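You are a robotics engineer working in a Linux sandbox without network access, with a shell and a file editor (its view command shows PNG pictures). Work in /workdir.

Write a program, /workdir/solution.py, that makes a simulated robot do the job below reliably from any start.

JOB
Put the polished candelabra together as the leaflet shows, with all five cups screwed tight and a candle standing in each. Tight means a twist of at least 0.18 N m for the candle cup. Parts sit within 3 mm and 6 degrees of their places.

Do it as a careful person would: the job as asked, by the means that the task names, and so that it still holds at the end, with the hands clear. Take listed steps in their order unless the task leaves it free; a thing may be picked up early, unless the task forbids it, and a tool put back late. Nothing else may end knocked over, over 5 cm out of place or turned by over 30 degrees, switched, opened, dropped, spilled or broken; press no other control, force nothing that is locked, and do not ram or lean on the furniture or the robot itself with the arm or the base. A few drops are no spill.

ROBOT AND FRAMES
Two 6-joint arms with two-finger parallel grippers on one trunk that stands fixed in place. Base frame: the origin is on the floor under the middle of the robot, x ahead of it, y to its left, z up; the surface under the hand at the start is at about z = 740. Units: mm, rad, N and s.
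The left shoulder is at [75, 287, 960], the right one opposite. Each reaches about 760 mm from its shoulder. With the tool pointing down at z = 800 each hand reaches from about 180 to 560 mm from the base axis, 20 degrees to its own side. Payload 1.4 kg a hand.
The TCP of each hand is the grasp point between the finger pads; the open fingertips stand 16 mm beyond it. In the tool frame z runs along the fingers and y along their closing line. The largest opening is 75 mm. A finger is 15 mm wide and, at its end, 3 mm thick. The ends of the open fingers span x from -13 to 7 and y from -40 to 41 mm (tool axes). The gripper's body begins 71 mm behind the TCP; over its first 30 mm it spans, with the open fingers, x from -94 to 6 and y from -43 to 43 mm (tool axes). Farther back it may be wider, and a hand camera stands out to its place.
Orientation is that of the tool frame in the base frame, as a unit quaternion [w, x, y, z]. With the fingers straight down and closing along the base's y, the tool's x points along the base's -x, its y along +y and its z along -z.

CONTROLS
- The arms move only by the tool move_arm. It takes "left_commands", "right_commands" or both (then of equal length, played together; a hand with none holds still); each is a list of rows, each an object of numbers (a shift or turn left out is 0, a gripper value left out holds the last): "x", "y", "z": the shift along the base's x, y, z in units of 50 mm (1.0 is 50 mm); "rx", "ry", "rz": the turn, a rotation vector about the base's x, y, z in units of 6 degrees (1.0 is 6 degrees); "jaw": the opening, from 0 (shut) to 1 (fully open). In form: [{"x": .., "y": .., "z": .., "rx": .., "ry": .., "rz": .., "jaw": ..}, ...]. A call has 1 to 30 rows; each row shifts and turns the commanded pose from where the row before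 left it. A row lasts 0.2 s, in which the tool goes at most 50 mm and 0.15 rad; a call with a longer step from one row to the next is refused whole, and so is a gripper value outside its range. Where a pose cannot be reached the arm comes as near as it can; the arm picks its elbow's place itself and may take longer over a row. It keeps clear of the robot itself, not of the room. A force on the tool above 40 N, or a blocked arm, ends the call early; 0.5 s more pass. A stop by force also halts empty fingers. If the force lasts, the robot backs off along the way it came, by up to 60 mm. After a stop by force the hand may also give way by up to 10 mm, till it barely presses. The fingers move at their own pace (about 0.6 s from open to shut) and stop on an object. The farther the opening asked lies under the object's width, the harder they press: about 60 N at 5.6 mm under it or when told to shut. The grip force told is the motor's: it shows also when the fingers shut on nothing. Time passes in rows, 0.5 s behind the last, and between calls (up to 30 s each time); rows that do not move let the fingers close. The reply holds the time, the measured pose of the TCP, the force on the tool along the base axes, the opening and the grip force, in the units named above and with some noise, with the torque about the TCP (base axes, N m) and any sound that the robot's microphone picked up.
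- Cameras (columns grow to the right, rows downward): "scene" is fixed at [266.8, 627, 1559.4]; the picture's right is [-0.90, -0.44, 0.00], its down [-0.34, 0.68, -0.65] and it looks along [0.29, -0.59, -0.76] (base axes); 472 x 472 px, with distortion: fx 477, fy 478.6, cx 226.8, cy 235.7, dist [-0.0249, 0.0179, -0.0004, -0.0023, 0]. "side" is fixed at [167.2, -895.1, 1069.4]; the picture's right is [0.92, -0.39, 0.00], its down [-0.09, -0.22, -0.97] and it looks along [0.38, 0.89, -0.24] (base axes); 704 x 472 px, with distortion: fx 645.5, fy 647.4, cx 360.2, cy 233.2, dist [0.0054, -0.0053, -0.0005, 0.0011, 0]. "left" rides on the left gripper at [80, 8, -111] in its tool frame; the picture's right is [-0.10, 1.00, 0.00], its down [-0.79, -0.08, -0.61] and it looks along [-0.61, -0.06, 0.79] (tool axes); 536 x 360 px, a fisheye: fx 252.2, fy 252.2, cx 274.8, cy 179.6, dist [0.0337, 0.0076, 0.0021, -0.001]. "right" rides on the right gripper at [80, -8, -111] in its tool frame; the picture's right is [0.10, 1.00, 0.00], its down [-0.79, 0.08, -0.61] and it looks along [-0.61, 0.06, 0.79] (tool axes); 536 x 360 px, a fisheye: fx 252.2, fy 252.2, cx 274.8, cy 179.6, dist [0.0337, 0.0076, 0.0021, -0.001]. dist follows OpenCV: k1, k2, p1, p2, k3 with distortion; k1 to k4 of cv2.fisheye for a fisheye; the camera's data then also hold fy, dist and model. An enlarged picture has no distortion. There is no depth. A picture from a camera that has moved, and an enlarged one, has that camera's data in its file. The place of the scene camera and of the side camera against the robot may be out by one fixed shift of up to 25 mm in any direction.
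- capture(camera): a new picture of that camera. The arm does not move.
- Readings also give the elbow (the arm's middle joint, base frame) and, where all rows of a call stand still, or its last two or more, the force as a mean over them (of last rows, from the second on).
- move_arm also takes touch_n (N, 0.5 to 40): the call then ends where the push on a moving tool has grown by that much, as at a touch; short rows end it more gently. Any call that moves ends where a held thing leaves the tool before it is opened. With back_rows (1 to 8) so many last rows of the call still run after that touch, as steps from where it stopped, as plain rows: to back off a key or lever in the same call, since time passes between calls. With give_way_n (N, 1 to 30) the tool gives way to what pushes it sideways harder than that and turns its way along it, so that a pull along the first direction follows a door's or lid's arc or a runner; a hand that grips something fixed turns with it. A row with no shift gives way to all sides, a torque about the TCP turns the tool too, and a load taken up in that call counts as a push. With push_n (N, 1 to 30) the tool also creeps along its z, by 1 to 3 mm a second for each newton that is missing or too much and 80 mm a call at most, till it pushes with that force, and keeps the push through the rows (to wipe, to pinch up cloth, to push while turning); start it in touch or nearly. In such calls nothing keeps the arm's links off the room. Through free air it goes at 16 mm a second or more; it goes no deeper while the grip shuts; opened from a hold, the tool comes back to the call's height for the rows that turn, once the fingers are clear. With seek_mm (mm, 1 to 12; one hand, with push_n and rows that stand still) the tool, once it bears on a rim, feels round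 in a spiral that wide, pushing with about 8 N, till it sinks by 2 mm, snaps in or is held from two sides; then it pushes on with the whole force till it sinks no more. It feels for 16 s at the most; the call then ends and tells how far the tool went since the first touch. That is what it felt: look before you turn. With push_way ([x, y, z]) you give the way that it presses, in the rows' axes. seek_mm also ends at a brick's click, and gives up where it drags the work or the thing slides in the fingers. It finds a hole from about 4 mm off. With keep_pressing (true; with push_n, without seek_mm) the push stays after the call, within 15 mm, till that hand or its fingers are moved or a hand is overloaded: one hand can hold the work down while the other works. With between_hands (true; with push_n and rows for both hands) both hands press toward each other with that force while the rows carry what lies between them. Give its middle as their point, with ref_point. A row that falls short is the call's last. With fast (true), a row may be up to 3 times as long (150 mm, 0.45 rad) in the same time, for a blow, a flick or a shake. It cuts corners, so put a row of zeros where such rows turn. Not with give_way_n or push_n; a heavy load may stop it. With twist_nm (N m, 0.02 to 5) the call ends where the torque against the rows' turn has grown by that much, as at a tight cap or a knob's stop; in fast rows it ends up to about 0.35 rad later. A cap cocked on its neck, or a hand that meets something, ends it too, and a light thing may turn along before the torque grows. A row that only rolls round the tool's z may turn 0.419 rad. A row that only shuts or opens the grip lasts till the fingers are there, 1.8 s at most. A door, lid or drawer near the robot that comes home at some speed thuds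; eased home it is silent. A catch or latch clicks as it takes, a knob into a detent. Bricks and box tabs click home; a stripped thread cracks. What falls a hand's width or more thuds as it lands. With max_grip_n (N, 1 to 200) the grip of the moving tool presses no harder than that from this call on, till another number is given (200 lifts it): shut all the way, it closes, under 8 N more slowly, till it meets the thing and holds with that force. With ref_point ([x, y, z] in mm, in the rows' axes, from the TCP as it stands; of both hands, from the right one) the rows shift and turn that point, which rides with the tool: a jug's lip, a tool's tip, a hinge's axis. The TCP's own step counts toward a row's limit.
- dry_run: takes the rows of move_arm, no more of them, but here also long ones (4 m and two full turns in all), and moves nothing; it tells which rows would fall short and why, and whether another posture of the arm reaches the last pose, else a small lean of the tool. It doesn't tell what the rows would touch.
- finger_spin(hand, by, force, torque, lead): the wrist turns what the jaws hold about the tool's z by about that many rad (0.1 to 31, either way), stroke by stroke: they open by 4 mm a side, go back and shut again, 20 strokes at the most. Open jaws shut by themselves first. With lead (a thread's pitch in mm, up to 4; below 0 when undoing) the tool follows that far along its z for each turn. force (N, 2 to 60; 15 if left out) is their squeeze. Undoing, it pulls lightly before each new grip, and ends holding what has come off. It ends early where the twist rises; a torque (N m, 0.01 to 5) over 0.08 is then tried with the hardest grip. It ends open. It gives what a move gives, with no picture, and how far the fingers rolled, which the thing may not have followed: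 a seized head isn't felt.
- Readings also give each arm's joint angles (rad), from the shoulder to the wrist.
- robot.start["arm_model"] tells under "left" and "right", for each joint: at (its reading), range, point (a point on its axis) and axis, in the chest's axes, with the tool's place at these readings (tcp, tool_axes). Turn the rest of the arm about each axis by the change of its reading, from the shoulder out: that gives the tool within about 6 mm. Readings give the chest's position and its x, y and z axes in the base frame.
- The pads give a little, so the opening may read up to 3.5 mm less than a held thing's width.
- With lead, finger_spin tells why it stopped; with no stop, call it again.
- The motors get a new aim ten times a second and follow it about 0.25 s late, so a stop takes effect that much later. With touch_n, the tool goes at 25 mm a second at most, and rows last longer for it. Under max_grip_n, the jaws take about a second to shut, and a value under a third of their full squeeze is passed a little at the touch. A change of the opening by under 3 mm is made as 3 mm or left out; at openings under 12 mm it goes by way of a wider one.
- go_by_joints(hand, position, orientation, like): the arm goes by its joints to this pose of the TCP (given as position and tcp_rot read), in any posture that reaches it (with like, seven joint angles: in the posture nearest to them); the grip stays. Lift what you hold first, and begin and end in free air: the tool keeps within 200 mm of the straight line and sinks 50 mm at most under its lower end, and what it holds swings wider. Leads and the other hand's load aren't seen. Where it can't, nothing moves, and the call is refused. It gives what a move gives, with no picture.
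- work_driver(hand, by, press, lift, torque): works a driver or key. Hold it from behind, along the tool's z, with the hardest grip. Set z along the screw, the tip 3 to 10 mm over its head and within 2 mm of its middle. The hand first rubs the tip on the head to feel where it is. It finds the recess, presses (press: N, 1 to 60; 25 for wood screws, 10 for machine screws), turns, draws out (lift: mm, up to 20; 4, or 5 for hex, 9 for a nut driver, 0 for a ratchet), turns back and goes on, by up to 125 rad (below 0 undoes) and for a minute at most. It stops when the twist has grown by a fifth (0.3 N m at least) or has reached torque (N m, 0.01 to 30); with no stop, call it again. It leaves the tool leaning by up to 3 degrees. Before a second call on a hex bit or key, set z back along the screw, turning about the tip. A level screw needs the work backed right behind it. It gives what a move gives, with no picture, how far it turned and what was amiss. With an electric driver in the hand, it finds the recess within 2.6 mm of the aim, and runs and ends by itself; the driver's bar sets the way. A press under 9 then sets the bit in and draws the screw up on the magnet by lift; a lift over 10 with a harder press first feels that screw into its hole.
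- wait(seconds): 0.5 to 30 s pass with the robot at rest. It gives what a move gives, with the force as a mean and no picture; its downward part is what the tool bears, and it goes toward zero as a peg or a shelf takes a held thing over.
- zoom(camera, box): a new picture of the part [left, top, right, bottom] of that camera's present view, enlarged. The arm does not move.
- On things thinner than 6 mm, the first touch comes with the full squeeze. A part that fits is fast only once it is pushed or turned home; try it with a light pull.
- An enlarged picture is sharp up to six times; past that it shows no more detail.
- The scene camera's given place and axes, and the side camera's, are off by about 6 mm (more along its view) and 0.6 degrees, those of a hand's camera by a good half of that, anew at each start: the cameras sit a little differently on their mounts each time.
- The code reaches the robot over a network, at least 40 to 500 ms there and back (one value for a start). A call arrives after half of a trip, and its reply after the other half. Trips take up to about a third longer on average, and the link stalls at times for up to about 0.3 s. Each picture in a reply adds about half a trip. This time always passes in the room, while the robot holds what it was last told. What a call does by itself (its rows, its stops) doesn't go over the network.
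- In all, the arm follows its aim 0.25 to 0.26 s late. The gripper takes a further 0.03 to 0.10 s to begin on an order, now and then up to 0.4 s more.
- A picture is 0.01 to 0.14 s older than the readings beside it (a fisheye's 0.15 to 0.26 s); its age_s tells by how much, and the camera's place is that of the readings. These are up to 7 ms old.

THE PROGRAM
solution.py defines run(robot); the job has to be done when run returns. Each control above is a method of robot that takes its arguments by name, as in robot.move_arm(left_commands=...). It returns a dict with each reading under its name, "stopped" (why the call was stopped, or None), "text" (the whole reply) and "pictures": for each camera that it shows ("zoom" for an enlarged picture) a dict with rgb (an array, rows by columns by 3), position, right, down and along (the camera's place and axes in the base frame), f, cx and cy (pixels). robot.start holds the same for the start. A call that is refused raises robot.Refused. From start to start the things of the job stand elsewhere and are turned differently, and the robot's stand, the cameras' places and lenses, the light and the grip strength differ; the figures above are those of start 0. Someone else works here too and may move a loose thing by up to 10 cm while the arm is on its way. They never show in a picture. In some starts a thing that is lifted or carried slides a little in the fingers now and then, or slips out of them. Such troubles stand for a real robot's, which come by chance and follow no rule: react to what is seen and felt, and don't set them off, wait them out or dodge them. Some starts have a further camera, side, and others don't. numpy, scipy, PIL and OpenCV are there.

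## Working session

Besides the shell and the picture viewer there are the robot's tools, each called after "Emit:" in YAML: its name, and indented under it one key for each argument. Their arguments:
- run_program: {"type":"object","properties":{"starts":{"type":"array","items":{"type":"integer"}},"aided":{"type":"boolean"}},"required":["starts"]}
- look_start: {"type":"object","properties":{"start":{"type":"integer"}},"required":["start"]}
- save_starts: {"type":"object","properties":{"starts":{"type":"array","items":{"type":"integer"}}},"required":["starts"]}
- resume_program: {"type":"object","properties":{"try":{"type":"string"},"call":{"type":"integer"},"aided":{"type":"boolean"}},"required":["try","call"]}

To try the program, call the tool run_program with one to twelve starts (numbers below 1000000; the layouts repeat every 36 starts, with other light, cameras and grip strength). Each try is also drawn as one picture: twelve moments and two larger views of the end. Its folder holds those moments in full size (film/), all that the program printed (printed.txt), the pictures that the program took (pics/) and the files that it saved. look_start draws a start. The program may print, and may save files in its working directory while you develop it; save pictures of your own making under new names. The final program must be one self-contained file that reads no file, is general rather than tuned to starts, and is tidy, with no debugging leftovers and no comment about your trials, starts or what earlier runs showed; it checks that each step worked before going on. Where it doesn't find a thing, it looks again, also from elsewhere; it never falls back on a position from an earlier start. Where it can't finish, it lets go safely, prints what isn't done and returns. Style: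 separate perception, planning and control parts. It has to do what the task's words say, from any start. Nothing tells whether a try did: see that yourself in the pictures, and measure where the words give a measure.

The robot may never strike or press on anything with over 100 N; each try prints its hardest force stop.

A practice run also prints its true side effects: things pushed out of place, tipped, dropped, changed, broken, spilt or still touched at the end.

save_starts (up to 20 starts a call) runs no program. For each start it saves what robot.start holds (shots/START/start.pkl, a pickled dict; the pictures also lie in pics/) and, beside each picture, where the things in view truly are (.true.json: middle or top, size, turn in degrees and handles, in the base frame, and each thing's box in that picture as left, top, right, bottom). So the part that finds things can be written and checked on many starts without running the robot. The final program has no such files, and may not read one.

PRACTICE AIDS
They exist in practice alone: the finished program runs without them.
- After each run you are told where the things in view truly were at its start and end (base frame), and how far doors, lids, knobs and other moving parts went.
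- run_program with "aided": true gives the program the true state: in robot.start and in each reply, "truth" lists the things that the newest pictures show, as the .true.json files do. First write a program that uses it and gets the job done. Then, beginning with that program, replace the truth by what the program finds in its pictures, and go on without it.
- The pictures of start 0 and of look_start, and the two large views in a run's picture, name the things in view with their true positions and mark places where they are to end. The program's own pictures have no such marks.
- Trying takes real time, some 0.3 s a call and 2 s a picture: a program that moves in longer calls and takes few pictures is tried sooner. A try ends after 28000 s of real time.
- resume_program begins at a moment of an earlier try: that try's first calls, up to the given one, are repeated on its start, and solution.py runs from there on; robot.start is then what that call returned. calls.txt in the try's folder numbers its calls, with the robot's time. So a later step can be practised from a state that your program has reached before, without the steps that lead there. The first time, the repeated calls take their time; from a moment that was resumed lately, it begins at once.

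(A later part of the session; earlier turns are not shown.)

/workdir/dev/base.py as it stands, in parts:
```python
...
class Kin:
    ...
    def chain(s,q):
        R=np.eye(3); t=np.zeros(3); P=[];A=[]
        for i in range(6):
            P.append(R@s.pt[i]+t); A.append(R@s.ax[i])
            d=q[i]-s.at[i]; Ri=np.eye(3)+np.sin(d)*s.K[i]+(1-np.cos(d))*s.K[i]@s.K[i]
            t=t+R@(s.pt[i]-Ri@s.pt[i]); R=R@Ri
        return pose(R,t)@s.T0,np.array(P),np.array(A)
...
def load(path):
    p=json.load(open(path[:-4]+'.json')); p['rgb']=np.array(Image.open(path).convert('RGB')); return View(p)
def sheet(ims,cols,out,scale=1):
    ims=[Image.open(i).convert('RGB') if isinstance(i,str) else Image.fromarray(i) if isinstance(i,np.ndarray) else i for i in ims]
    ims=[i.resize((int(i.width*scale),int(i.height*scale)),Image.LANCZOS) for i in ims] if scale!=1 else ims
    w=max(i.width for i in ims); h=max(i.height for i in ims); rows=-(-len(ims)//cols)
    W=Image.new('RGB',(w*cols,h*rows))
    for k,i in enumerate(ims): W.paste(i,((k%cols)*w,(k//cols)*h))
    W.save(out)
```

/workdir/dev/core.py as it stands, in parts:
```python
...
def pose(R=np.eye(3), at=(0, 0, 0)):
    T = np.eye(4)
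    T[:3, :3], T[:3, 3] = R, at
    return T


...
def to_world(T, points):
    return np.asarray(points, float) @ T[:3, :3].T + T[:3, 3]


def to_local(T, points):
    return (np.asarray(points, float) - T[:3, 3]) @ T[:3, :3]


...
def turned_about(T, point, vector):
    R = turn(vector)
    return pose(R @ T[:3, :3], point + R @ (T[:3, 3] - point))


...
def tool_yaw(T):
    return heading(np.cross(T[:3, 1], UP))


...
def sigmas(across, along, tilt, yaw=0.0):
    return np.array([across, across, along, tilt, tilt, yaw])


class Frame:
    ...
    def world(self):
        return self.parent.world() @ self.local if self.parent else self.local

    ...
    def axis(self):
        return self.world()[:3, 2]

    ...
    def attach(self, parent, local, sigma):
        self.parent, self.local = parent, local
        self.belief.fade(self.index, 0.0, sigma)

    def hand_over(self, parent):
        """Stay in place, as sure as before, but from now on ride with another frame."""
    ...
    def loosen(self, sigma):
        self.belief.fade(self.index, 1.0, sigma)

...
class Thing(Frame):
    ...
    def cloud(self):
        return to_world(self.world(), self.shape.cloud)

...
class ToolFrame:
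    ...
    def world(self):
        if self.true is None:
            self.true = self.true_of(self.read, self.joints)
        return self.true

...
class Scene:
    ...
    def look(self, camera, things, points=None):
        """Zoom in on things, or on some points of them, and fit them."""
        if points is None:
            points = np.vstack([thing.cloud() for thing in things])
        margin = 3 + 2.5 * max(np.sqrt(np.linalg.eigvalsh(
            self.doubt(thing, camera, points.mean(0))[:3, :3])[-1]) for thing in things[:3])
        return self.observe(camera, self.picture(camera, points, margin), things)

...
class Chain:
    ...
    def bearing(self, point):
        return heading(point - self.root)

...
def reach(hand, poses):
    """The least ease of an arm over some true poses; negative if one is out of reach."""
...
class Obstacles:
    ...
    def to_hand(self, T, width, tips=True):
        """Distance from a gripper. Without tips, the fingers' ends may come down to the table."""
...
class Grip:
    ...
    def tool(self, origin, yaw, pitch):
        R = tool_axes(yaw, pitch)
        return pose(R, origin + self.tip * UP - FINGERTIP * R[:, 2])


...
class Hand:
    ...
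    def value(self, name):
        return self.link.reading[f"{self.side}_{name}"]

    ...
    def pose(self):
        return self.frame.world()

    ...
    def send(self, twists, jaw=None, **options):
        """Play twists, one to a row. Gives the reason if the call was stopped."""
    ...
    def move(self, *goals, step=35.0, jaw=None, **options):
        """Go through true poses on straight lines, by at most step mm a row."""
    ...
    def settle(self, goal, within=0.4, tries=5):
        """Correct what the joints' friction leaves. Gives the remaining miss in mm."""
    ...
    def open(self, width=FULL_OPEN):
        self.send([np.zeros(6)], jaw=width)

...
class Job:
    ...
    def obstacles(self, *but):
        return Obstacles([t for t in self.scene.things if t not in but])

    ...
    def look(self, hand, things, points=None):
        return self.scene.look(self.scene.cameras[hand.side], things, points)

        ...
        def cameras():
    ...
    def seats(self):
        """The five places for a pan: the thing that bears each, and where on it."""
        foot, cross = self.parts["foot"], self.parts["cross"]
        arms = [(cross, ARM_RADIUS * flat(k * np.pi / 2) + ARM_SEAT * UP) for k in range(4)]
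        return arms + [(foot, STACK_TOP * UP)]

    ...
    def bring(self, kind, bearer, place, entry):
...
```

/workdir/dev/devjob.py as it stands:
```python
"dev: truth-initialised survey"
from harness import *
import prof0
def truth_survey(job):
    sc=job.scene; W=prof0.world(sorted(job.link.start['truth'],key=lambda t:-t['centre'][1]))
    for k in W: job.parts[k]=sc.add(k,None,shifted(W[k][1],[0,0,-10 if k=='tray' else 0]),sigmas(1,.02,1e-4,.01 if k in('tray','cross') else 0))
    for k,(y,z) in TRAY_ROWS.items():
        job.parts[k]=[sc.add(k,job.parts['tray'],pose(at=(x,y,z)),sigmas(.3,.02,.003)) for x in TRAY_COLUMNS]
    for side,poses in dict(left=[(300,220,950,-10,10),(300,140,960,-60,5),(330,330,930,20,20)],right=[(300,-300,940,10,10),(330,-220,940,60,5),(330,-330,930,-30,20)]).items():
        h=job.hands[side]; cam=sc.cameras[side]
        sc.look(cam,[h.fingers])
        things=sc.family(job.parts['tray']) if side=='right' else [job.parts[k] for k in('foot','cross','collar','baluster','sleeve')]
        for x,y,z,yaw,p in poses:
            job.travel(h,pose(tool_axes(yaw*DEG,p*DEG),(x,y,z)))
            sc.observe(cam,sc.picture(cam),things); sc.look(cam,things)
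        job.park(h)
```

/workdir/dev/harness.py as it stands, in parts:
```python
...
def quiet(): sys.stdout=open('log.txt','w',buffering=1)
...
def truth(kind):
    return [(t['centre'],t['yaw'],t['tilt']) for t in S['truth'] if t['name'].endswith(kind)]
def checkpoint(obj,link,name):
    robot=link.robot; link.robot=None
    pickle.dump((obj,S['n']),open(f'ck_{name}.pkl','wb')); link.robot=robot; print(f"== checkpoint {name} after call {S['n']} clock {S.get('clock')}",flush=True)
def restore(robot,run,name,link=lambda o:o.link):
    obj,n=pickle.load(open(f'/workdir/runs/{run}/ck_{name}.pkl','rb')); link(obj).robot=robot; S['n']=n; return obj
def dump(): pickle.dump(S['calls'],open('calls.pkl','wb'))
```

View /workdir/runs/012_start0/film.png

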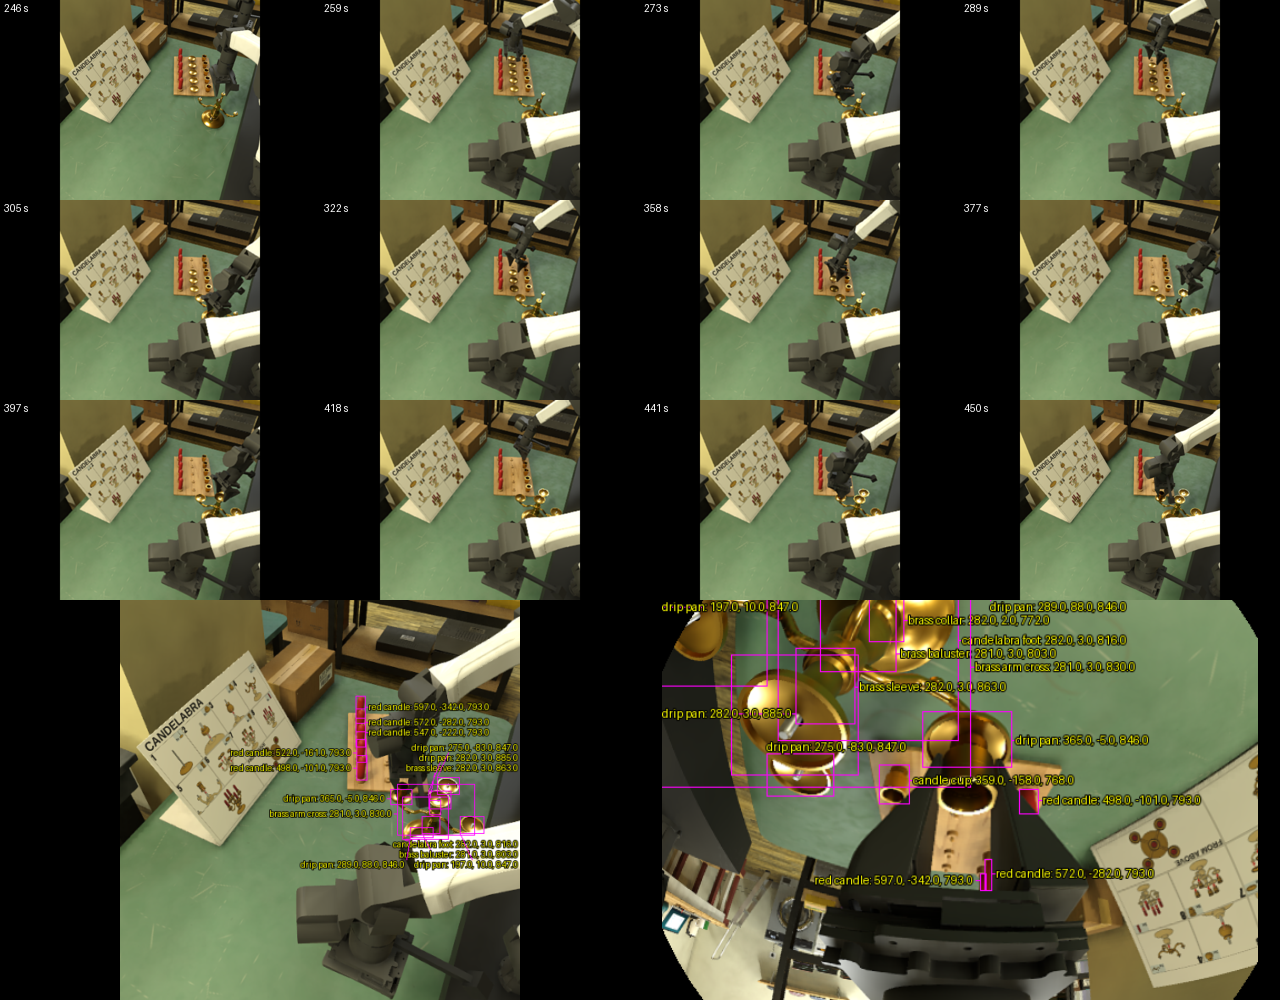

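```bash
cd /workdir && python3 - <<'E'
import pickle,sys
sys.path.insert(0,'dev')
s=pickle.load(open('shots/0/start.pkl','rb'))
print(s['arm_model']['right']['range'])
c=pickle.load(open('runs/012_start0/calls.pkl','rb'))
for n,name,k,r in c[-9:]:
    if name=='move_arm': print(n,r['clock'],len(k['right_commands']),[round(x,3) for x in r['right_joint angles']],r['right_torque'])
print(c[-3][3]['truth'][-1] if 'truth' in c[-3][3] else None)
print(c[-1][3]['truth'])
E
python3 - <<'E'
import sys; sys.path.insert(0,'/workdir/dev')
from base import sheet
from PIL import Image
sheet([Image.open(f'/workdir/runs/012_start0/pics/{n}_zoom.png') for n in (448,475,476)],3,'/tmp/a.png')
E
```

```text
[[-2.58309, 3.01942], [-1.53589, 2.05949], [0.0, 0.0], [0.03491, 3.05433], [-1.53589, 1.53589], [0.03491, 3.10669], [-2.05949, 2.05949]]
425 441.4 4 [0.778, 0.497, 0.0, 1.566, 0.777, 1.634, 0.456] [0.1, -0.06, 0.05]
426 442.7 4 [0.78, 0.51, 0.0, 1.545, 0.82, 1.686, 0.702] [0.1, -0.03, 0.08]
427 444.1 4 [0.785, 0.527, 0.0, 1.517, 0.88, 1.737, 0.958] [0.14, -0.08, 0.04]
428 445.5 4 [0.787, 0.543, 0.0, 1.491, 0.942, 1.77, 1.211] [0.03, 0.08, 0.09]
429 446.8 4 [0.787, 0.569, 0.0, 1.449, 1.025, 1.787, 1.471] [0.06, 0.02, 0.09]
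430 448.3 4 [0.789, 0.595, 0.0, 1.407, 1.108, 1.792, 1.724] [0.01, 0.12, 0.12]
431 449.7 4 [0.785, 0.625, 0.0, 1.363, 1.194, 1.777, 1.977] [0.08, -0.08, 0.07]
{'name': 'candle cup', 'centre': [359.0, -158.0, 768.0], 'size': [28.0, 28.0, 36.0], 'yaw': -68.0, 'tilt': 0, 'foot_top_z': [750.0, 786.0]}
[{'name': 'candelabra foot', 'centre': [282.0, 3.0, 816.0], 'size': [112.0, 112.0, 153.0], 'yaw': -135.0, 'tilt': 0, 'foot_top_z': [740.0, 893.0]}, {'name': 'brass collar', 'centre': [282.0, 2.0, 772.0], 'size': [36.0, 34.0, 20.0], 'yaw': -57.0, 'tilt': 0, 'foot_top_z': [762.0, 782.0]}, {'name': 'brass baluster', 'centre': [281.0, 3.0, 803.0], 'size': [41.0, 39.0, 42.0], 'yaw': 15.0, 'tilt': 0, 'foot_top_z': [782.0, 824.0]}, {'name': 'brass sleeve', 'centre': [282.0, 3.0, 863.0], 'size': [23.0, 22.0, 34.0], 'yaw': -109.0, 'tilt': 0, 'foot_top_z': [846.0, 880.0]}, {'name': 'brass arm cross', 'centre': [281.0, 3.0, 830.0], 'size': [190.0, 190.0, 50.0], 'yaw': -95.0, 'tilt': 0, 'foot_top_z': [805.0, 855.0]}, {'name': 'drip pan', 'centre': [282.0, 3.0, 885.0], 'size': [49.0, 49.0, 9.0], 'yaw': -88.0, 'tilt': 0, 'foot_top_z': [880.0, 889.0]}, {'name': 'red candle', 'centre': [498.0, -101.0, 793.0], 'size': [21.0, 21.0, 86.0], 'yaw': -68.0, 'tilt': 0, 'foot_top_z': [750.0, 836.0]}, {'name': 'drip pan', 'centre': [275.0, -83.0, 847.0], 'size': [49.0, 49.0, 9.0], 'yaw': -89.0, 'tilt': 0, 'foot_top_z': [842.0, 851.0]}, {'name': 'red candle', 'centre': [522.0, -161.0, 793.0], 'size': [21.0, 21.0, 86.0], 'yaw': -68.0, 'tilt': 0, 'foot_top_z': [750.0, 836.0]}, {'name': 'drip pan', 'centre': [197.0, 10.0, 847.0], 'size': [49.0, 49.0, 9.0], 'yaw': -119.0, 'tilt': 0, 'foot_top_z': [842.0, 851.0]}, {'name': 'red candle', 'centre': [547.0, -222.0, 793.0], 'size': [21.0, 21.0, 86.0], 'yaw': -68.0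, 'tilt': 0, 'foot_top_z': [750.0, 836.0]}, {'name': 'drip pan', 'centre': [289.0, 88.0, 846.0], 'size': [49.0, 49.0, 9.0], 'yaw': -78.0, 'tilt': 0, 'foot_top_z': [842.0, 851.0]}, {'name': 'red candle', 'centre': [572.0, -282.0, 793.0], 'size': [21.0, 21.0, 86.0], 'yaw': -68.0, 'tilt': 0, 'foot_top_z': [750.0, 836.0]}, {'name': 'drip pan', 'centre': [365.0, -5.0, 846.0], 'size': [49.0, 49.0, 9.0], 'yaw': 36.0, 'tilt': 0, 'foot_top_z': [842.0, 851.0]}, {'name': 'red candle', 'centre': [597.0, -342.0, 793.0], 'size': [21.0, 21.0, 86.0], 'yaw': -68.0, 'tilt': 0, 'foot_top_z': [750.0, 836.0]}, {'name': 'candle cup', 'centre': [359.0, -158.0, 768.0], 'size': [28.0, 28.0, 36.0], 'yaw': -68.0, 'tilt': 0, 'foot_top_z': [750.0, 786.0]}]
```

View /tmp/a.png

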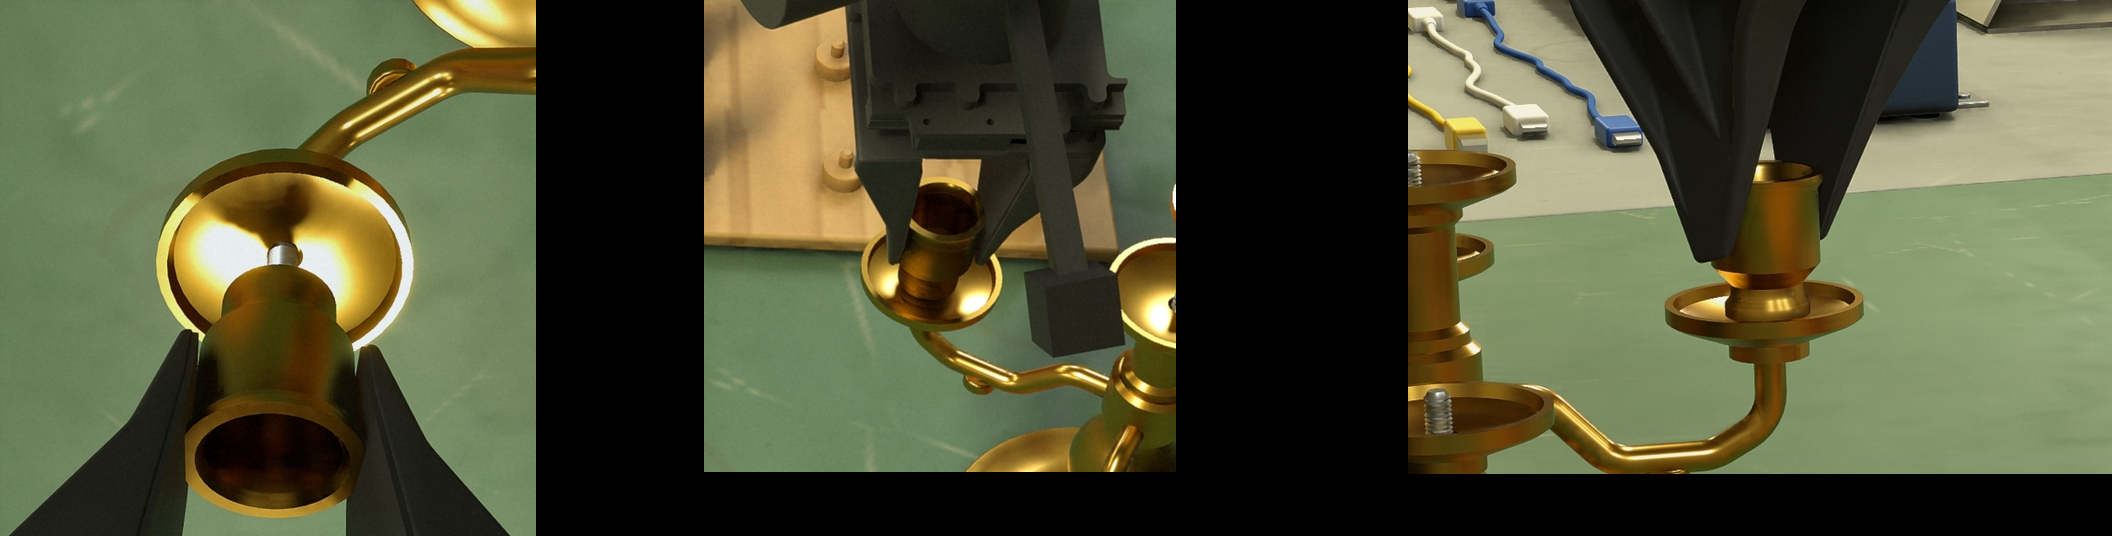

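```bash
cd /workdir && cat > solution.py <<'E'
import sys; sys.path.insert(0,'/workdir/dev')
from devjob import *
def yaw_span(job,hand,cup,origin,pitch):
    grip=GRIPS['cup']; ob=job.obstacles(cup); b=hand.frame.chain.bearing(origin)
    ok=[]
    for yaw in b+np.arange(-125,126,5)*DEG:
        T=grip.tool(origin,yaw,pitch)
        ok.append((yaw,ob.to_hand(T,grip.opening,tips=False),reach(hand,[T])))
    print([(round(np.degrees(y-b)),round(g),round(e,2)) for y,g,e in ok][::2])
    good=[y for y,g,e in ok if g>4 and e>0.06]
    return min(good),max(good)
def run(robot):
    quiet()
    job=restore(robot,'011_start0','pans')
    job.stock=lambda kind:[min([t for t in job.scene.things if t.kind==kind and t.parent is job.parts['tray']],key=lambda t:-t.at()[1])]
    try:
        bearer,place=job.seats()[3]
        print([to_world(b.world(),p) for b,p in job.seats()])
        place=place+PAN_FLOOR*UP
        hand,cup,stack,yaw=job.bring('cup',bearer,place,10.5)
        del job.stock
        grip=GRIPS['cup']; pitch=15*DEG
        def show(tag): print(tag,to_local(bearer.world(),cup.at())-place, np.degrees(cup.axis()[:2]), 'yaw %.0f'%np.degrees(tool_yaw(hand.pose())),hand.value("wrist_force"),hand.value('torque'),hand.value('width'),truth('cup'),truth('cross'),truth('foot'))
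        lo,hi=yaw_span(job,hand,cup,to_world(bearer.world(),place),pitch)
        for k in range(6):
            stop = hand.send([np.r_[0, 0, -2, 0, 0, 0]], touch_n=10); show('down')
        checkpoint(job,job.link,'on')
        for stroke in range(9):
            T=hand.pose(); at=cup.at(); y=tool_yaw(T)
            n=int((y-lo)/0.14)+1
            stop=hand.move(*[turned_about(T,at,-(y-lo)*(k+1)/n*UP) for k in range(n)],step=40,twist_nm=0.25); show('turned')
            if stop: break
            hand.open(38); hand.held=None; cup.hand_over(bearer); cup.loosen(sigmas(.3,1,.01))
            show('open')
            T=hand.pose(); y=tool_yaw(T); n=int((hi-y)/0.14)+1
            hand.move(*[grip.tool(cup.at(),y+(hi-y)*(k+1)/n,pitch) for k in range(n)],step=40)
            job.look(hand,[cup]+stack,cup.cloud()); job.scene.look(job.scene.cameras['side'],[cup]+stack,cup.cloud())
            show('back')
            hand.settle(grip.tool(cup.at(),hi,pitch),within=0.8)
            hand.grip(25); cup.hand_over(hand.fingers); hand.held=cup
            checkpoint(job,job.link,'s%d'%stroke)
        checkpoint(job,job.link,'stop')
    finally: dump()
E
```

```text
(no output)
```

Emit:
resume_program:
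  try: "011_start0"
  call: 391
  aided: true

```text
start 0: the program ran to its end; ended at 519 s after 64 calls; force stops 0; side effects: cand cup0 is still touched; picture: runs/013_start0/film.png
truly, at the start (base frame, mm): candelabra foot middle [560.0, 41.0, 816.0], turned -106.0 degrees; brass collar middle [337.0, 119.0, 750.0], turned -128.0 degrees; brass baluster middle [418.0, 253.0, 761.0], turned -80.0 degrees; brass sleeve middle [361.0, 270.0, 757.0], turned -60.0 degrees; brass arm cross middle [573.0, 294.0, 765.0], turned -63.0 degrees; drip pan middle [428.0, -130.0, 762.0], turned -68.0 degrees; red candle middle [498.0, -101.0, 793.0], turned -68.0 degrees; drip pan middle [453.0, -190.0, 762.0], turned -68.0 degrees; red candle middle [522.0, -162.0, 793.0], turned -68.0 degrees; drip pan middle [478.0, -250.0, 762.0], turned -68.0 degrees; red candle middle [547.0, -222.0, 793.0], turned -68.0 degrees; drip pan middle [502.0, -310.0, 762.0], turned -68.0 degrees; red candle middle [572.0, -282.0, 793.0], turned -68.0 degrees; drip pan middle [527.0, -370.0, 762.0], turned -68.0 degrees; red candle middle [597.0, -342.0, 793.0], turned -68.0 degrees; candle cup middle [359.0, -158.0, 768.0], turned -68.0 degrees
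truly, at the end (base frame, mm): candelabra foot middle [282.0, 3.0, 816.0], turned -135.0 degrees; brass collar middle [282.0, 2.0, 772.0], turned -57.0 degrees; brass baluster middle [281.0, 2.0, 803.0], turned 15.0 degrees; brass sleeve middle [281.0, 3.0, 863.0], turned -117.0 degrees; brass arm cross middle [281.0, 2.0, 830.0], turned -103.0 degrees; drip pan middle [282.0, 2.0, 885.0], turned -96.0 degrees; red candle middle [498.0, -101.0, 793.0], turned -68.0 degrees; drip pan middle [263.0, -81.0, 847.0], turned -96.0 degrees; red candle middle [522.0, -161.0, 793.0], turned -68.0 degrees; drip pan middle [199.0, 21.0, 848.0], turned -127.0 degrees; red candle middle [547.0, -222.0, 793.0], turned -68.0 degrees; drip pan middle [301.0, 86.0, 847.0], turned -86.0 degrees; red candle middle [572.0, -282.0, 793.0], turned -68.0 degrees; drip pan middle [364.0, -17.0, 845.0], turned 28.0 degrees; red candle middle [597.0, -342.0, 793.0], turned -68.0 degrees; candle cup middle [263.0, -81.0, 863.0], turned -82.0 degrees
```

```bash
cd /workdir && cat runs/013*/log.txt
```

```text
[array([363.57,  -8.  , 841.43]), array([284.61,  82.64, 841.62]), array([193.97,   3.68, 841.96]), array([272.94, -86.96, 841.78]), array([279.29,  -2.17, 880.  ])]
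cup right [15.   39.72 39.99]
   [393] fit cup f=1485 score 0.77 n=525 chi=0.4 d=[ 0.14 -0.07  0.12] [ 0.1 -0.1 -0. ]  0.1s
   [397] fit cup f=1535 score 0.75 n=517 chi=2.9 d=[-0.21  0.81 -0.22] [-0.1 -0.  -0. ]  0.1s
settle 0.3381853792027792
width 26.8 23.7 in hand [ 5.03  0.42 30.73]
   [402] fit cup f=1449 score 0.78 n=368 chi=2.3 d=[0.51 0.48 0.89] [ 0.3 -0.1 -0. ]  0.1s
in hand [ 4.11  0.04 30.1 ] axis [ 0. -0.  1.] width 26.8
   [404] fit cup f=1487 score 0.74 n=368 chi=0.3 d=[ 0.03 -0.   -0.03] [ 0.  0. -0.]  0.0s
in hand [ 4.09  0.02 30.13] axis [0. 0. 1.] width 26.8
   [405] fit foot+9 f=454 score 0.76 n=648 chi=1.9 d=[-0.67  0.4   0.2 ] [0.1 0.  0.1]  0.1s
   [407] fit foot+10 f=840 score 0.69 n=1180 chi=5.0 d=[-0.61  0.21 -0.49] [-0.  0.  0.]  0.2s
   [408] fit cup+10 f=2645 score 0.68 n=925 chi=2.2 d=[0.25 0.14 0.17] [0.  0.1 0. ]  0.2s
   [409] fit cup+10 f=3649 score 0.63 n=894 chi=1.9 d=[ 0.08 -0.31 -0.02] [ 0. -0.  0.]  0.2s
doubt [0.13 0.14 0.15]
settle 0.4670319267771674
[(-125, 6, np.float64(-0.21)), (-115, 6, np.float64(-0.04)), (-105, 7, np.float64(0.14)), (-95, 7, np.float64(0.32)), (-85, 7, np.float64(0.5)), (-75, 7, np.float64(0.68)), (-65, 7, np.float64(0.75)), (-55, 7, np.float64(0.8)), (-45, 7, np.float64(0.84)), (-35, 7, np.float64(0.86)), (-25, 7, np.float64(0.87)), (-15, 7, np.float64(0.87)), (-5, 7, np.float64(0.87)), (5, 7, np.float64(0.87)), (15, 7, np.float64(0.87)), (25, 7, np.float64(0.87)), (35, 7, np.float64(0.86)), (45, 7, np.float64(0.85)), (55, 7, np.float64(0.81)), (65, 7, np.float64(0.76)), (75, 7, np.float64(0.72)), (85, 7, np.float64(0.62)), (95, 7, np.float64(0.44)), (105, 7, np.float64(0.26)), (115, 7, np.float64(0.08)), (125, 7, np.float64(-0.09))]
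down [ 0.03 -0.75 10.86] [0.34 0.12] yaw 40 [0.3, -0.2, 0.0] [-0.02, 0.03, -0.02] 26.8 [([275.0, -82.0, 873.0], -67.0, 0)] [([281.0, 3.0, 830.0], -94.0, 0)] [([282.0, 3.0, 816.0], -135.0, 0)]
down [-0.27 -0.65  8.93] [0.23 0.08] yaw 40 [1.2, 1.4, 0.0] [0.02, 0.03, 0.02] 26.8 [([274.0, -82.0, 871.0], -67.0, 0)] [([281.0, 3.0, 830.0], -94.0, 0)] [([282.0, 3.0, 816.0], -135.0, 0)]
down [-0.14 -0.93  7.54] [0.23 0.07] yaw 40 [0.0, 0.8, 1.0] [-0.04, 0.04, -0.03] 26.8 [([274.0, -82.0, 870.0], -67.0, 0)] [([281.0, 3.0, 830.0], -94.0, 0)] [([282.0, 3.0, 816.0], -135.0, 0)]
down [-0.88 -1.15  4.75] [ 0.25 -0.03] yaw 40 [0.1, 0.3, 1.1] [-0.01, 0.01, 0.03] 26.8 [([274.0, -83.0, 867.0], -67.0, 1)] [([281.0, 3.0, 830.0], -95.0, 0)] [([282.0, 3.0, 816.0], -135.0, 0)]
down [-0.67 -0.54  3.44] [ 0.25 -0.02] yaw 40 [-1.0, -0.8, 1.1] [0.19, -0.04, -0.02] 26.8 [([274.0, -82.0, 866.0], -67.0, 0)] [([281.0, 2.0, 830.0], -95.0, 0)] [([282.0, 3.0, 816.0], -135.0, 0)]
down [-0.51 -1.27  2.37] [0.23 0.07] yaw 40 [-1.1, -1.1, 6.2] [0.11, 0.05, -0.03] 26.8 [([274.0, -83.0, 865.0], -66.0, 0)] [([281.0, 2.0, 830.0], -95.0, 1)] [([282.0, 3.0, 816.0], -135.0, 0)]
== checkpoint on after call 419 clock 431.7
turned [-1.68  0.18  1.47] [ 0.15 -0.35] yaw -59 [-2.2, -3.4, 2.4] [0.14, -0.01, 0.11] 26.8 [([274.0, -83.0, 864.0], -165.0, 1)] [([282.0, 3.0, 830.0], -95.0, 1)] [([282.0, 3.0, 816.0], -135.0, 0)]
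open [-1.8  -0.17  1.03] [ 0.33 -0.24] yaw -60 [-1.7, -1.5, 0.2] [-0.04, 0.01, 0.04] 37.8 [([274.0, -82.0, 866.0], -165.0, 0)] [([282.0, 3.0, 830.0], -95.0, 0)] [([282.0, 3.0, 816.0], -135.0, 0)]
   [423] fit cup+10 f=1388 score 0.75 n=876 chi=3.4 d=[0.03 0.45 1.98] [-0.2 -0.4 -0. ]  0.2s
   [424] fit cup+10 f=3649 score 0.42 n=698 chi=3.0 d=[-0.34  0.35 -0.31] [-0.  -0.2 -0. ]  0.2s
back [-1.02  0.03  2.48] [-0.12 -0.03] yaw 159 [-3.1, -2.2, -0.3] [-0.03, -0.04, -0.04] 37.8 [([274.0, -82.0, 866.0], -165.0, 0)] [([282.0, 3.0, 830.0], -95.0, 0)] [([282.0, 3.0, 816.0], -135.0, 0)]
== checkpoint s0 after call 426 clock 445.7
turned [-2.45 -0.55  2.89] [ 0.26 -0.35] yaw -60 [-2.1, -2.8, 0.2] [-0.09, -0.01, 0.08] 27.5 [([273.0, -82.0, 866.0], -25.0, 0)] [([282.0, 2.0, 830.0], -96.0, 0)] [([282.0, 3.0, 816.0], -135.0, 0)]
open [-1.32  0.45  3.85] [ 0.21 -0.45] yaw -60 [-1.7, -1.9, 0.1] [0.04, -0.03, 0.03] 38.5 [([273.0, -82.0, 865.0], -25.0, 0)] [([282.0, 2.0, 830.0], -96.0, 0)] [([282.0, 3.0, 816.0], -135.0, 0)]
   [430] fit cup+10 f=1388 score 0.71 n=898 chi=3.7 d=[-0.29 -1.51 -1.24] [-0.4 -0.5  0. ]  0.2s
   [431] fit cup+10 f=3649 score 0.31 n=726 chi=1.5 d=[-0.1  -0.03 -0.03] [-0.1 -0.2  0. ]  0.2s
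back [-0.44 -0.11  2.48] [-0.24 -0.09] yaw 159 [1.1, -0.2, 0.0] [-0.01, 0.02, -0.05] 38.5 [([273.0, -82.0, 865.0], -25.0, 0)] [([282.0, 2.0, 830.0], -96.0, 0)] [([282.0, 3.0, 816.0], -135.0, 0)]
== checkpoint s1 after call 433 clock 462.7
turned [-2.05  0.65  2.4 ] [ 0.18 -0.44] yaw -60 [0.4, 0.6, 0.3] [0.05, -0.03, 0.09] 27.5 [([274.0, -82.0, 865.0], 114.0, 0)] [([282.0, 2.0, 830.0], -96.0, 0)] [([282.0, 3.0, 816.0], -135.0, 0)]
open [-1.87  0.46  2.3 ] [ 0.19 -0.44] yaw -60 [-0.4, 0.2, -0.4] [0.07, -0.01, 0.04] 38.5 [([274.0, -83.0, 864.0], 114.0, 0)] [([282.0, 2.0, 830.0], -96.0, 0)] [([282.0, 3.0, 816.0], -135.0, 0)]
   [437] fit cup+10 f=1386 score 0.71 n=909 chi=3.2 d=[ 0.71 -1.14 -0.11] [-0.4 -0.4 -0. ]  0.2s
   [438] fit cup+10 f=3649 score 0.32 n=708 chi=1.4 d=[-0.01 -0.1   0.07] [-0. -0.  0.]  0.2s
back [-0.55 -0.11  1.8 ] [-0.14 -0.09] yaw 159 [-2.5, -2.7, -0.6] [0.06, 0.02, 0.03] 38.5 [([274.0, -83.0, 864.0], 114.0, 0)] [([282.0, 2.0, 830.0], -96.0, 0)] [([282.0, 3.0, 816.0], -135.0, 0)]
== checkpoint s2 after call 441 clock 480.3
turned [-3.41  0.19  1.45] [ 0.38 -0.27] yaw -59 [-3.3, -3.3, 0.8] [0.08, 0.0, 0.05] 26.8 [([272.0, -82.0, 864.0], -105.0, 0)] [([282.0, 2.0, 830.0], -97.0, 0)] [([282.0, 3.0, 816.0], -135.0, 0)]
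open [-3.48  0.2   2.4 ] [ 0.29 -0.13] yaw -60 [-1.6, -1.8, -1.0] [0.05, 0.01, 0.01] 37.8 [([272.0, -82.0, 864.0], -105.0, 0)] [([282.0, 2.0, 830.0], -97.0, 0)] [([282.0, 3.0, 816.0], -135.0, 0)]
   [445] fit cup+10 f=1402 score 0.52 n=868 chi=2.0 d=[ 0.48 -1.04 -0.83] [-0.2 -0.4  0. ]  0.2s
   [446] fit cup+10 f=3649 score 0.31 n=685 chi=1.8 d=[-0.33  0.3  -0.46] [ 0.  0. -0.]  0.2s
back [-3.1  -0.13  1.62] [-0.1  0. ] yaw 159 [-1.4, -2.4, -1.2] [0.03, 0.01, -0.05] 37.8 [([272.0, -82.0, 864.0], -105.0, 0)] [([282.0, 2.0, 830.0], -97.0, 0)] [([282.0, 3.0, 816.0], -135.0, 0)]
== checkpoint s3 after call 448 clock 497.6
turned [-3.58  0.52  1.1 ] [ 0.16 -0.57] yaw -59 [-1.6, -2.9, 0.2] [0.03, -0.07, 0.06] 27.5 [([271.0, -82.0, 864.0], 37.0, 0)] [([282.0, 2.0, 830.0], -98.0, 0)] [([282.0, 3.0, 816.0], -135.0, 0)]
open [-3.8   1.04  1.1 ] [ 0.02 -0.51] yaw -59 [0.7, 0.9, -0.3] [0.05, 0.03, 0.04] 38.5 [([271.0, -82.0, 863.0], 36.0, 0)] [([282.0, 2.0, 830.0], -98.0, 0)] [([282.0, 3.0, 816.0], -135.0, 0)]
   [452] fit cup+10 f=1388 score 0.53 n=860 chi=3.4 d=[ 0.21 -2.13 -0.27] [-0.5 -0.2  0. ]  0.2s
   [453] fit cup+10 f=3649 score 0.25 n=672 chi=1.6 d=[-0.33  0.33 -0.44] [ 0.  -0.1 -0. ]  0.2s
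back [-4.17 -0.53  1.  ] [-0.15 -0.09] yaw 159 [-2.6, -2.0, -1.2] [0.04, 0.0, -0.02] 38.5 [([271.0, -82.0, 863.0], 36.0, 0)] [([282.0, 2.0, 830.0], -98.0, 0)] [([282.0, 3.0, 816.0], -135.0, 0)]
== checkpoint s4 after call 454 clock 513.8
   [455] move_arm STOPPED: stopped in row 21 (right hand): the torque grew by the amount asked; the commanded pose is now the measured one
turned [-10.33   3.36   1.  ] [ 1.82 -0.9 ] yaw 22 [0.8, 2.6, -1.1] [-0.22, 0.07, -0.1] 26.8 [([263.0, -81.0, 863.0], -82.0, 1)] [([281.0, 2.0, 830.0], -103.0, 1)] [([282.0, 3.0, 816.0], -135.0, 0)]
== checkpoint stop after call 455 clock 519.2
```

```bash
cd /workdir
cat > solution.py <<'E'
import sys; sys.path.insert(0,'/workdir/dev')
from devjob import *
def yaw_span(job,hand,cup,origin,pitch):
    grip=GRIPS['cup']; ob=job.obstacles(cup); b=hand.frame.chain.bearing(origin)
    ok=[]
    for yaw in b+np.arange(-125,126,5)*DEG:
        T=grip.tool(origin,yaw,pitch)
        ok.append((yaw,ob.to_hand(T,grip.opening,tips=False),reach(hand,[T])))
    print([(round(np.degrees(y-b)),round(g),round(float(e),2)) for y,g,e in ok][::2])
    good=[y for y,g,e in ok if g>4 and e>0.06]
    return min(good),max(good)
def run(robot):
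    quiet()
    job=restore(robot,'011_start0','pans')
    job.stock=lambda kind:[min([t for t in job.scene.things if t.kind==kind and t.parent is job.parts['tray']],key=lambda t:-t.at()[1])]
    try:
        bearer,place=job.seats()[4]
        place=place+PAN_FLOOR*UP
        hand,cup,stack,yaw=job.bring('cup',bearer,place,10.5)
        del job.stock
        grip=GRIPS['cup']; pitch=15*DEG
        def show(tag): print(tag,to_local(bearer.world(),cup.at())-place, 'yaw %.0f'%np.degrees(tool_yaw(hand.pose())),hand.value("wrist_force"),hand.value('torque'),hand.value('width'),truth('cup'),truth('cross')[0][1:],truth('foot'))
        lo,hi=yaw_span(job,hand,cup,to_world(bearer.world(),place),pitch)
        for k in range(6):
            stop = hand.send([np.r_[0, 0, -2, 0, 0, 0]], touch_n=10); show('down')
        for stroke in range(9):
            T=hand.pose(); at=cup.at(); y=tool_yaw(T)
            y=lo+(y-lo)%(2*np.pi)
            n=int((y-lo)/0.14)+1
            stop=hand.move(*[turned_about(T,at,-(y-lo)*(k+1)/n*UP) for k in range(n)],step=40,twist_nm=0.15); show('turned')
            if stop: break
            hand.open(38)
            if hand.held: hand.held=None; cup.attach(bearer,pose(at=place+3*UP),sigmas(.2,1,.003))
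            cup.loosen(sigmas(0,.7,0))
            T=hand.pose(); y=tool_yaw(T); n=int((hi-y)/0.14)+1
            hand.move(*[grip.tool(cup.at(),y+(hi-y)*(k+1)/n,pitch) for k in range(n)],step=40)
            job.parts['cross'].loosen(sigmas(0,0,0,.02))
            job.look(hand,[cup]+stack,cup.cloud())
            show('back')
            hand.settle(grip.tool(cup.at(),hi,pitch),within=0.8)
            hand.grip(25)
            checkpoint(job,job.link,'s%d'%stroke)
        checkpoint(job,job.link,'stop')
        for k in range(14):
            hand.send([np.r_[0,0,0,0,0,-0.03]]); show('step')
    finally: dump()
E
```

```text
(no output)
```

Emit:
resume_program:
  try: "011_start0"
  call: 391
  aided: true

```text
start 0: the program ran to its end; ended at 549 s after 80 calls; force stops 0; side effects: cand cup0 is still touched; picture: runs/014_start0/film.png
truly, at the start (base frame, mm): candelabra foot middle [560.0, 41.0, 816.0], turned -106.0 degrees; brass collar middle [337.0, 119.0, 750.0], turned -128.0 degrees; brass baluster middle [418.0, 253.0, 761.0], turned -80.0 degrees; brass sleeve middle [361.0, 270.0, 757.0], turned -60.0 degrees; brass arm cross middle [573.0, 294.0, 765.0], turned -63.0 degrees; drip pan middle [428.0, -130.0, 762.0], turned -68.0 degrees; red candle middle [498.0, -101.0, 793.0], turned -68.0 degrees; drip pan middle [453.0, -190.0, 762.0], turned -68.0 degrees; red candle middle [522.0, -162.0, 793.0], turned -68.0 degrees; drip pan middle [478.0, -250.0, 762.0], turned -68.0 degrees; red candle middle [547.0, -222.0, 793.0], turned -68.0 degrees; drip pan middle [502.0, -310.0, 762.0], turned -68.0 degrees; red candle middle [572.0, -282.0, 793.0], turned -68.0 degrees; drip pan middle [527.0, -370.0, 762.0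], turned -68.0 degrees; red candle middle [597.0, -342.0, 793.0], turned -68.0 degrees; candle cup middle [359.0, -158.0, 768.0], turned -68.0 degrees
truly, at the end (base frame, mm): candelabra foot middle [282.0, 3.0, 816.0], turned -136.0 degrees; brass collar middle [282.0, 2.0, 772.0], turned -57.0 degrees; brass baluster middle [281.0, 3.0, 803.0], turned 14.0 degrees; brass sleeve middle [282.0, 2.0, 863.0], turned -108.0 degrees; brass arm cross middle [281.0, 3.0, 830.0], turned -94.0 degrees; drip pan middle [283.0, 3.0, 884.0], turned -88.0 degrees; red candle middle [498.0, -101.0, 793.0], turned -68.0 degrees; drip pan middle [275.0, -83.0, 846.0], turned -88.0 degrees; red candle middle [522.0, -161.0, 793.0], turned -68.0 degrees; drip pan middle [197.0, 9.0, 846.0], turned -118.0 degrees; red candle middle [547.0, -222.0, 793.0], turned -68.0 degrees; drip pan middle [288.0, 88.0, 846.0], turned -77.0 degrees; red candle middle [572.0, -282.0, 793.0], turned -68.0 degrees; drip pan middle [365.0, -4.0, 846.0], turned 36.0 degrees; red candle middle [597.0, -342.0, 793.0], turned -68.0 degrees; candle cup middle [282.0, 3.0, 901.0], turned -69.0 degrees
```

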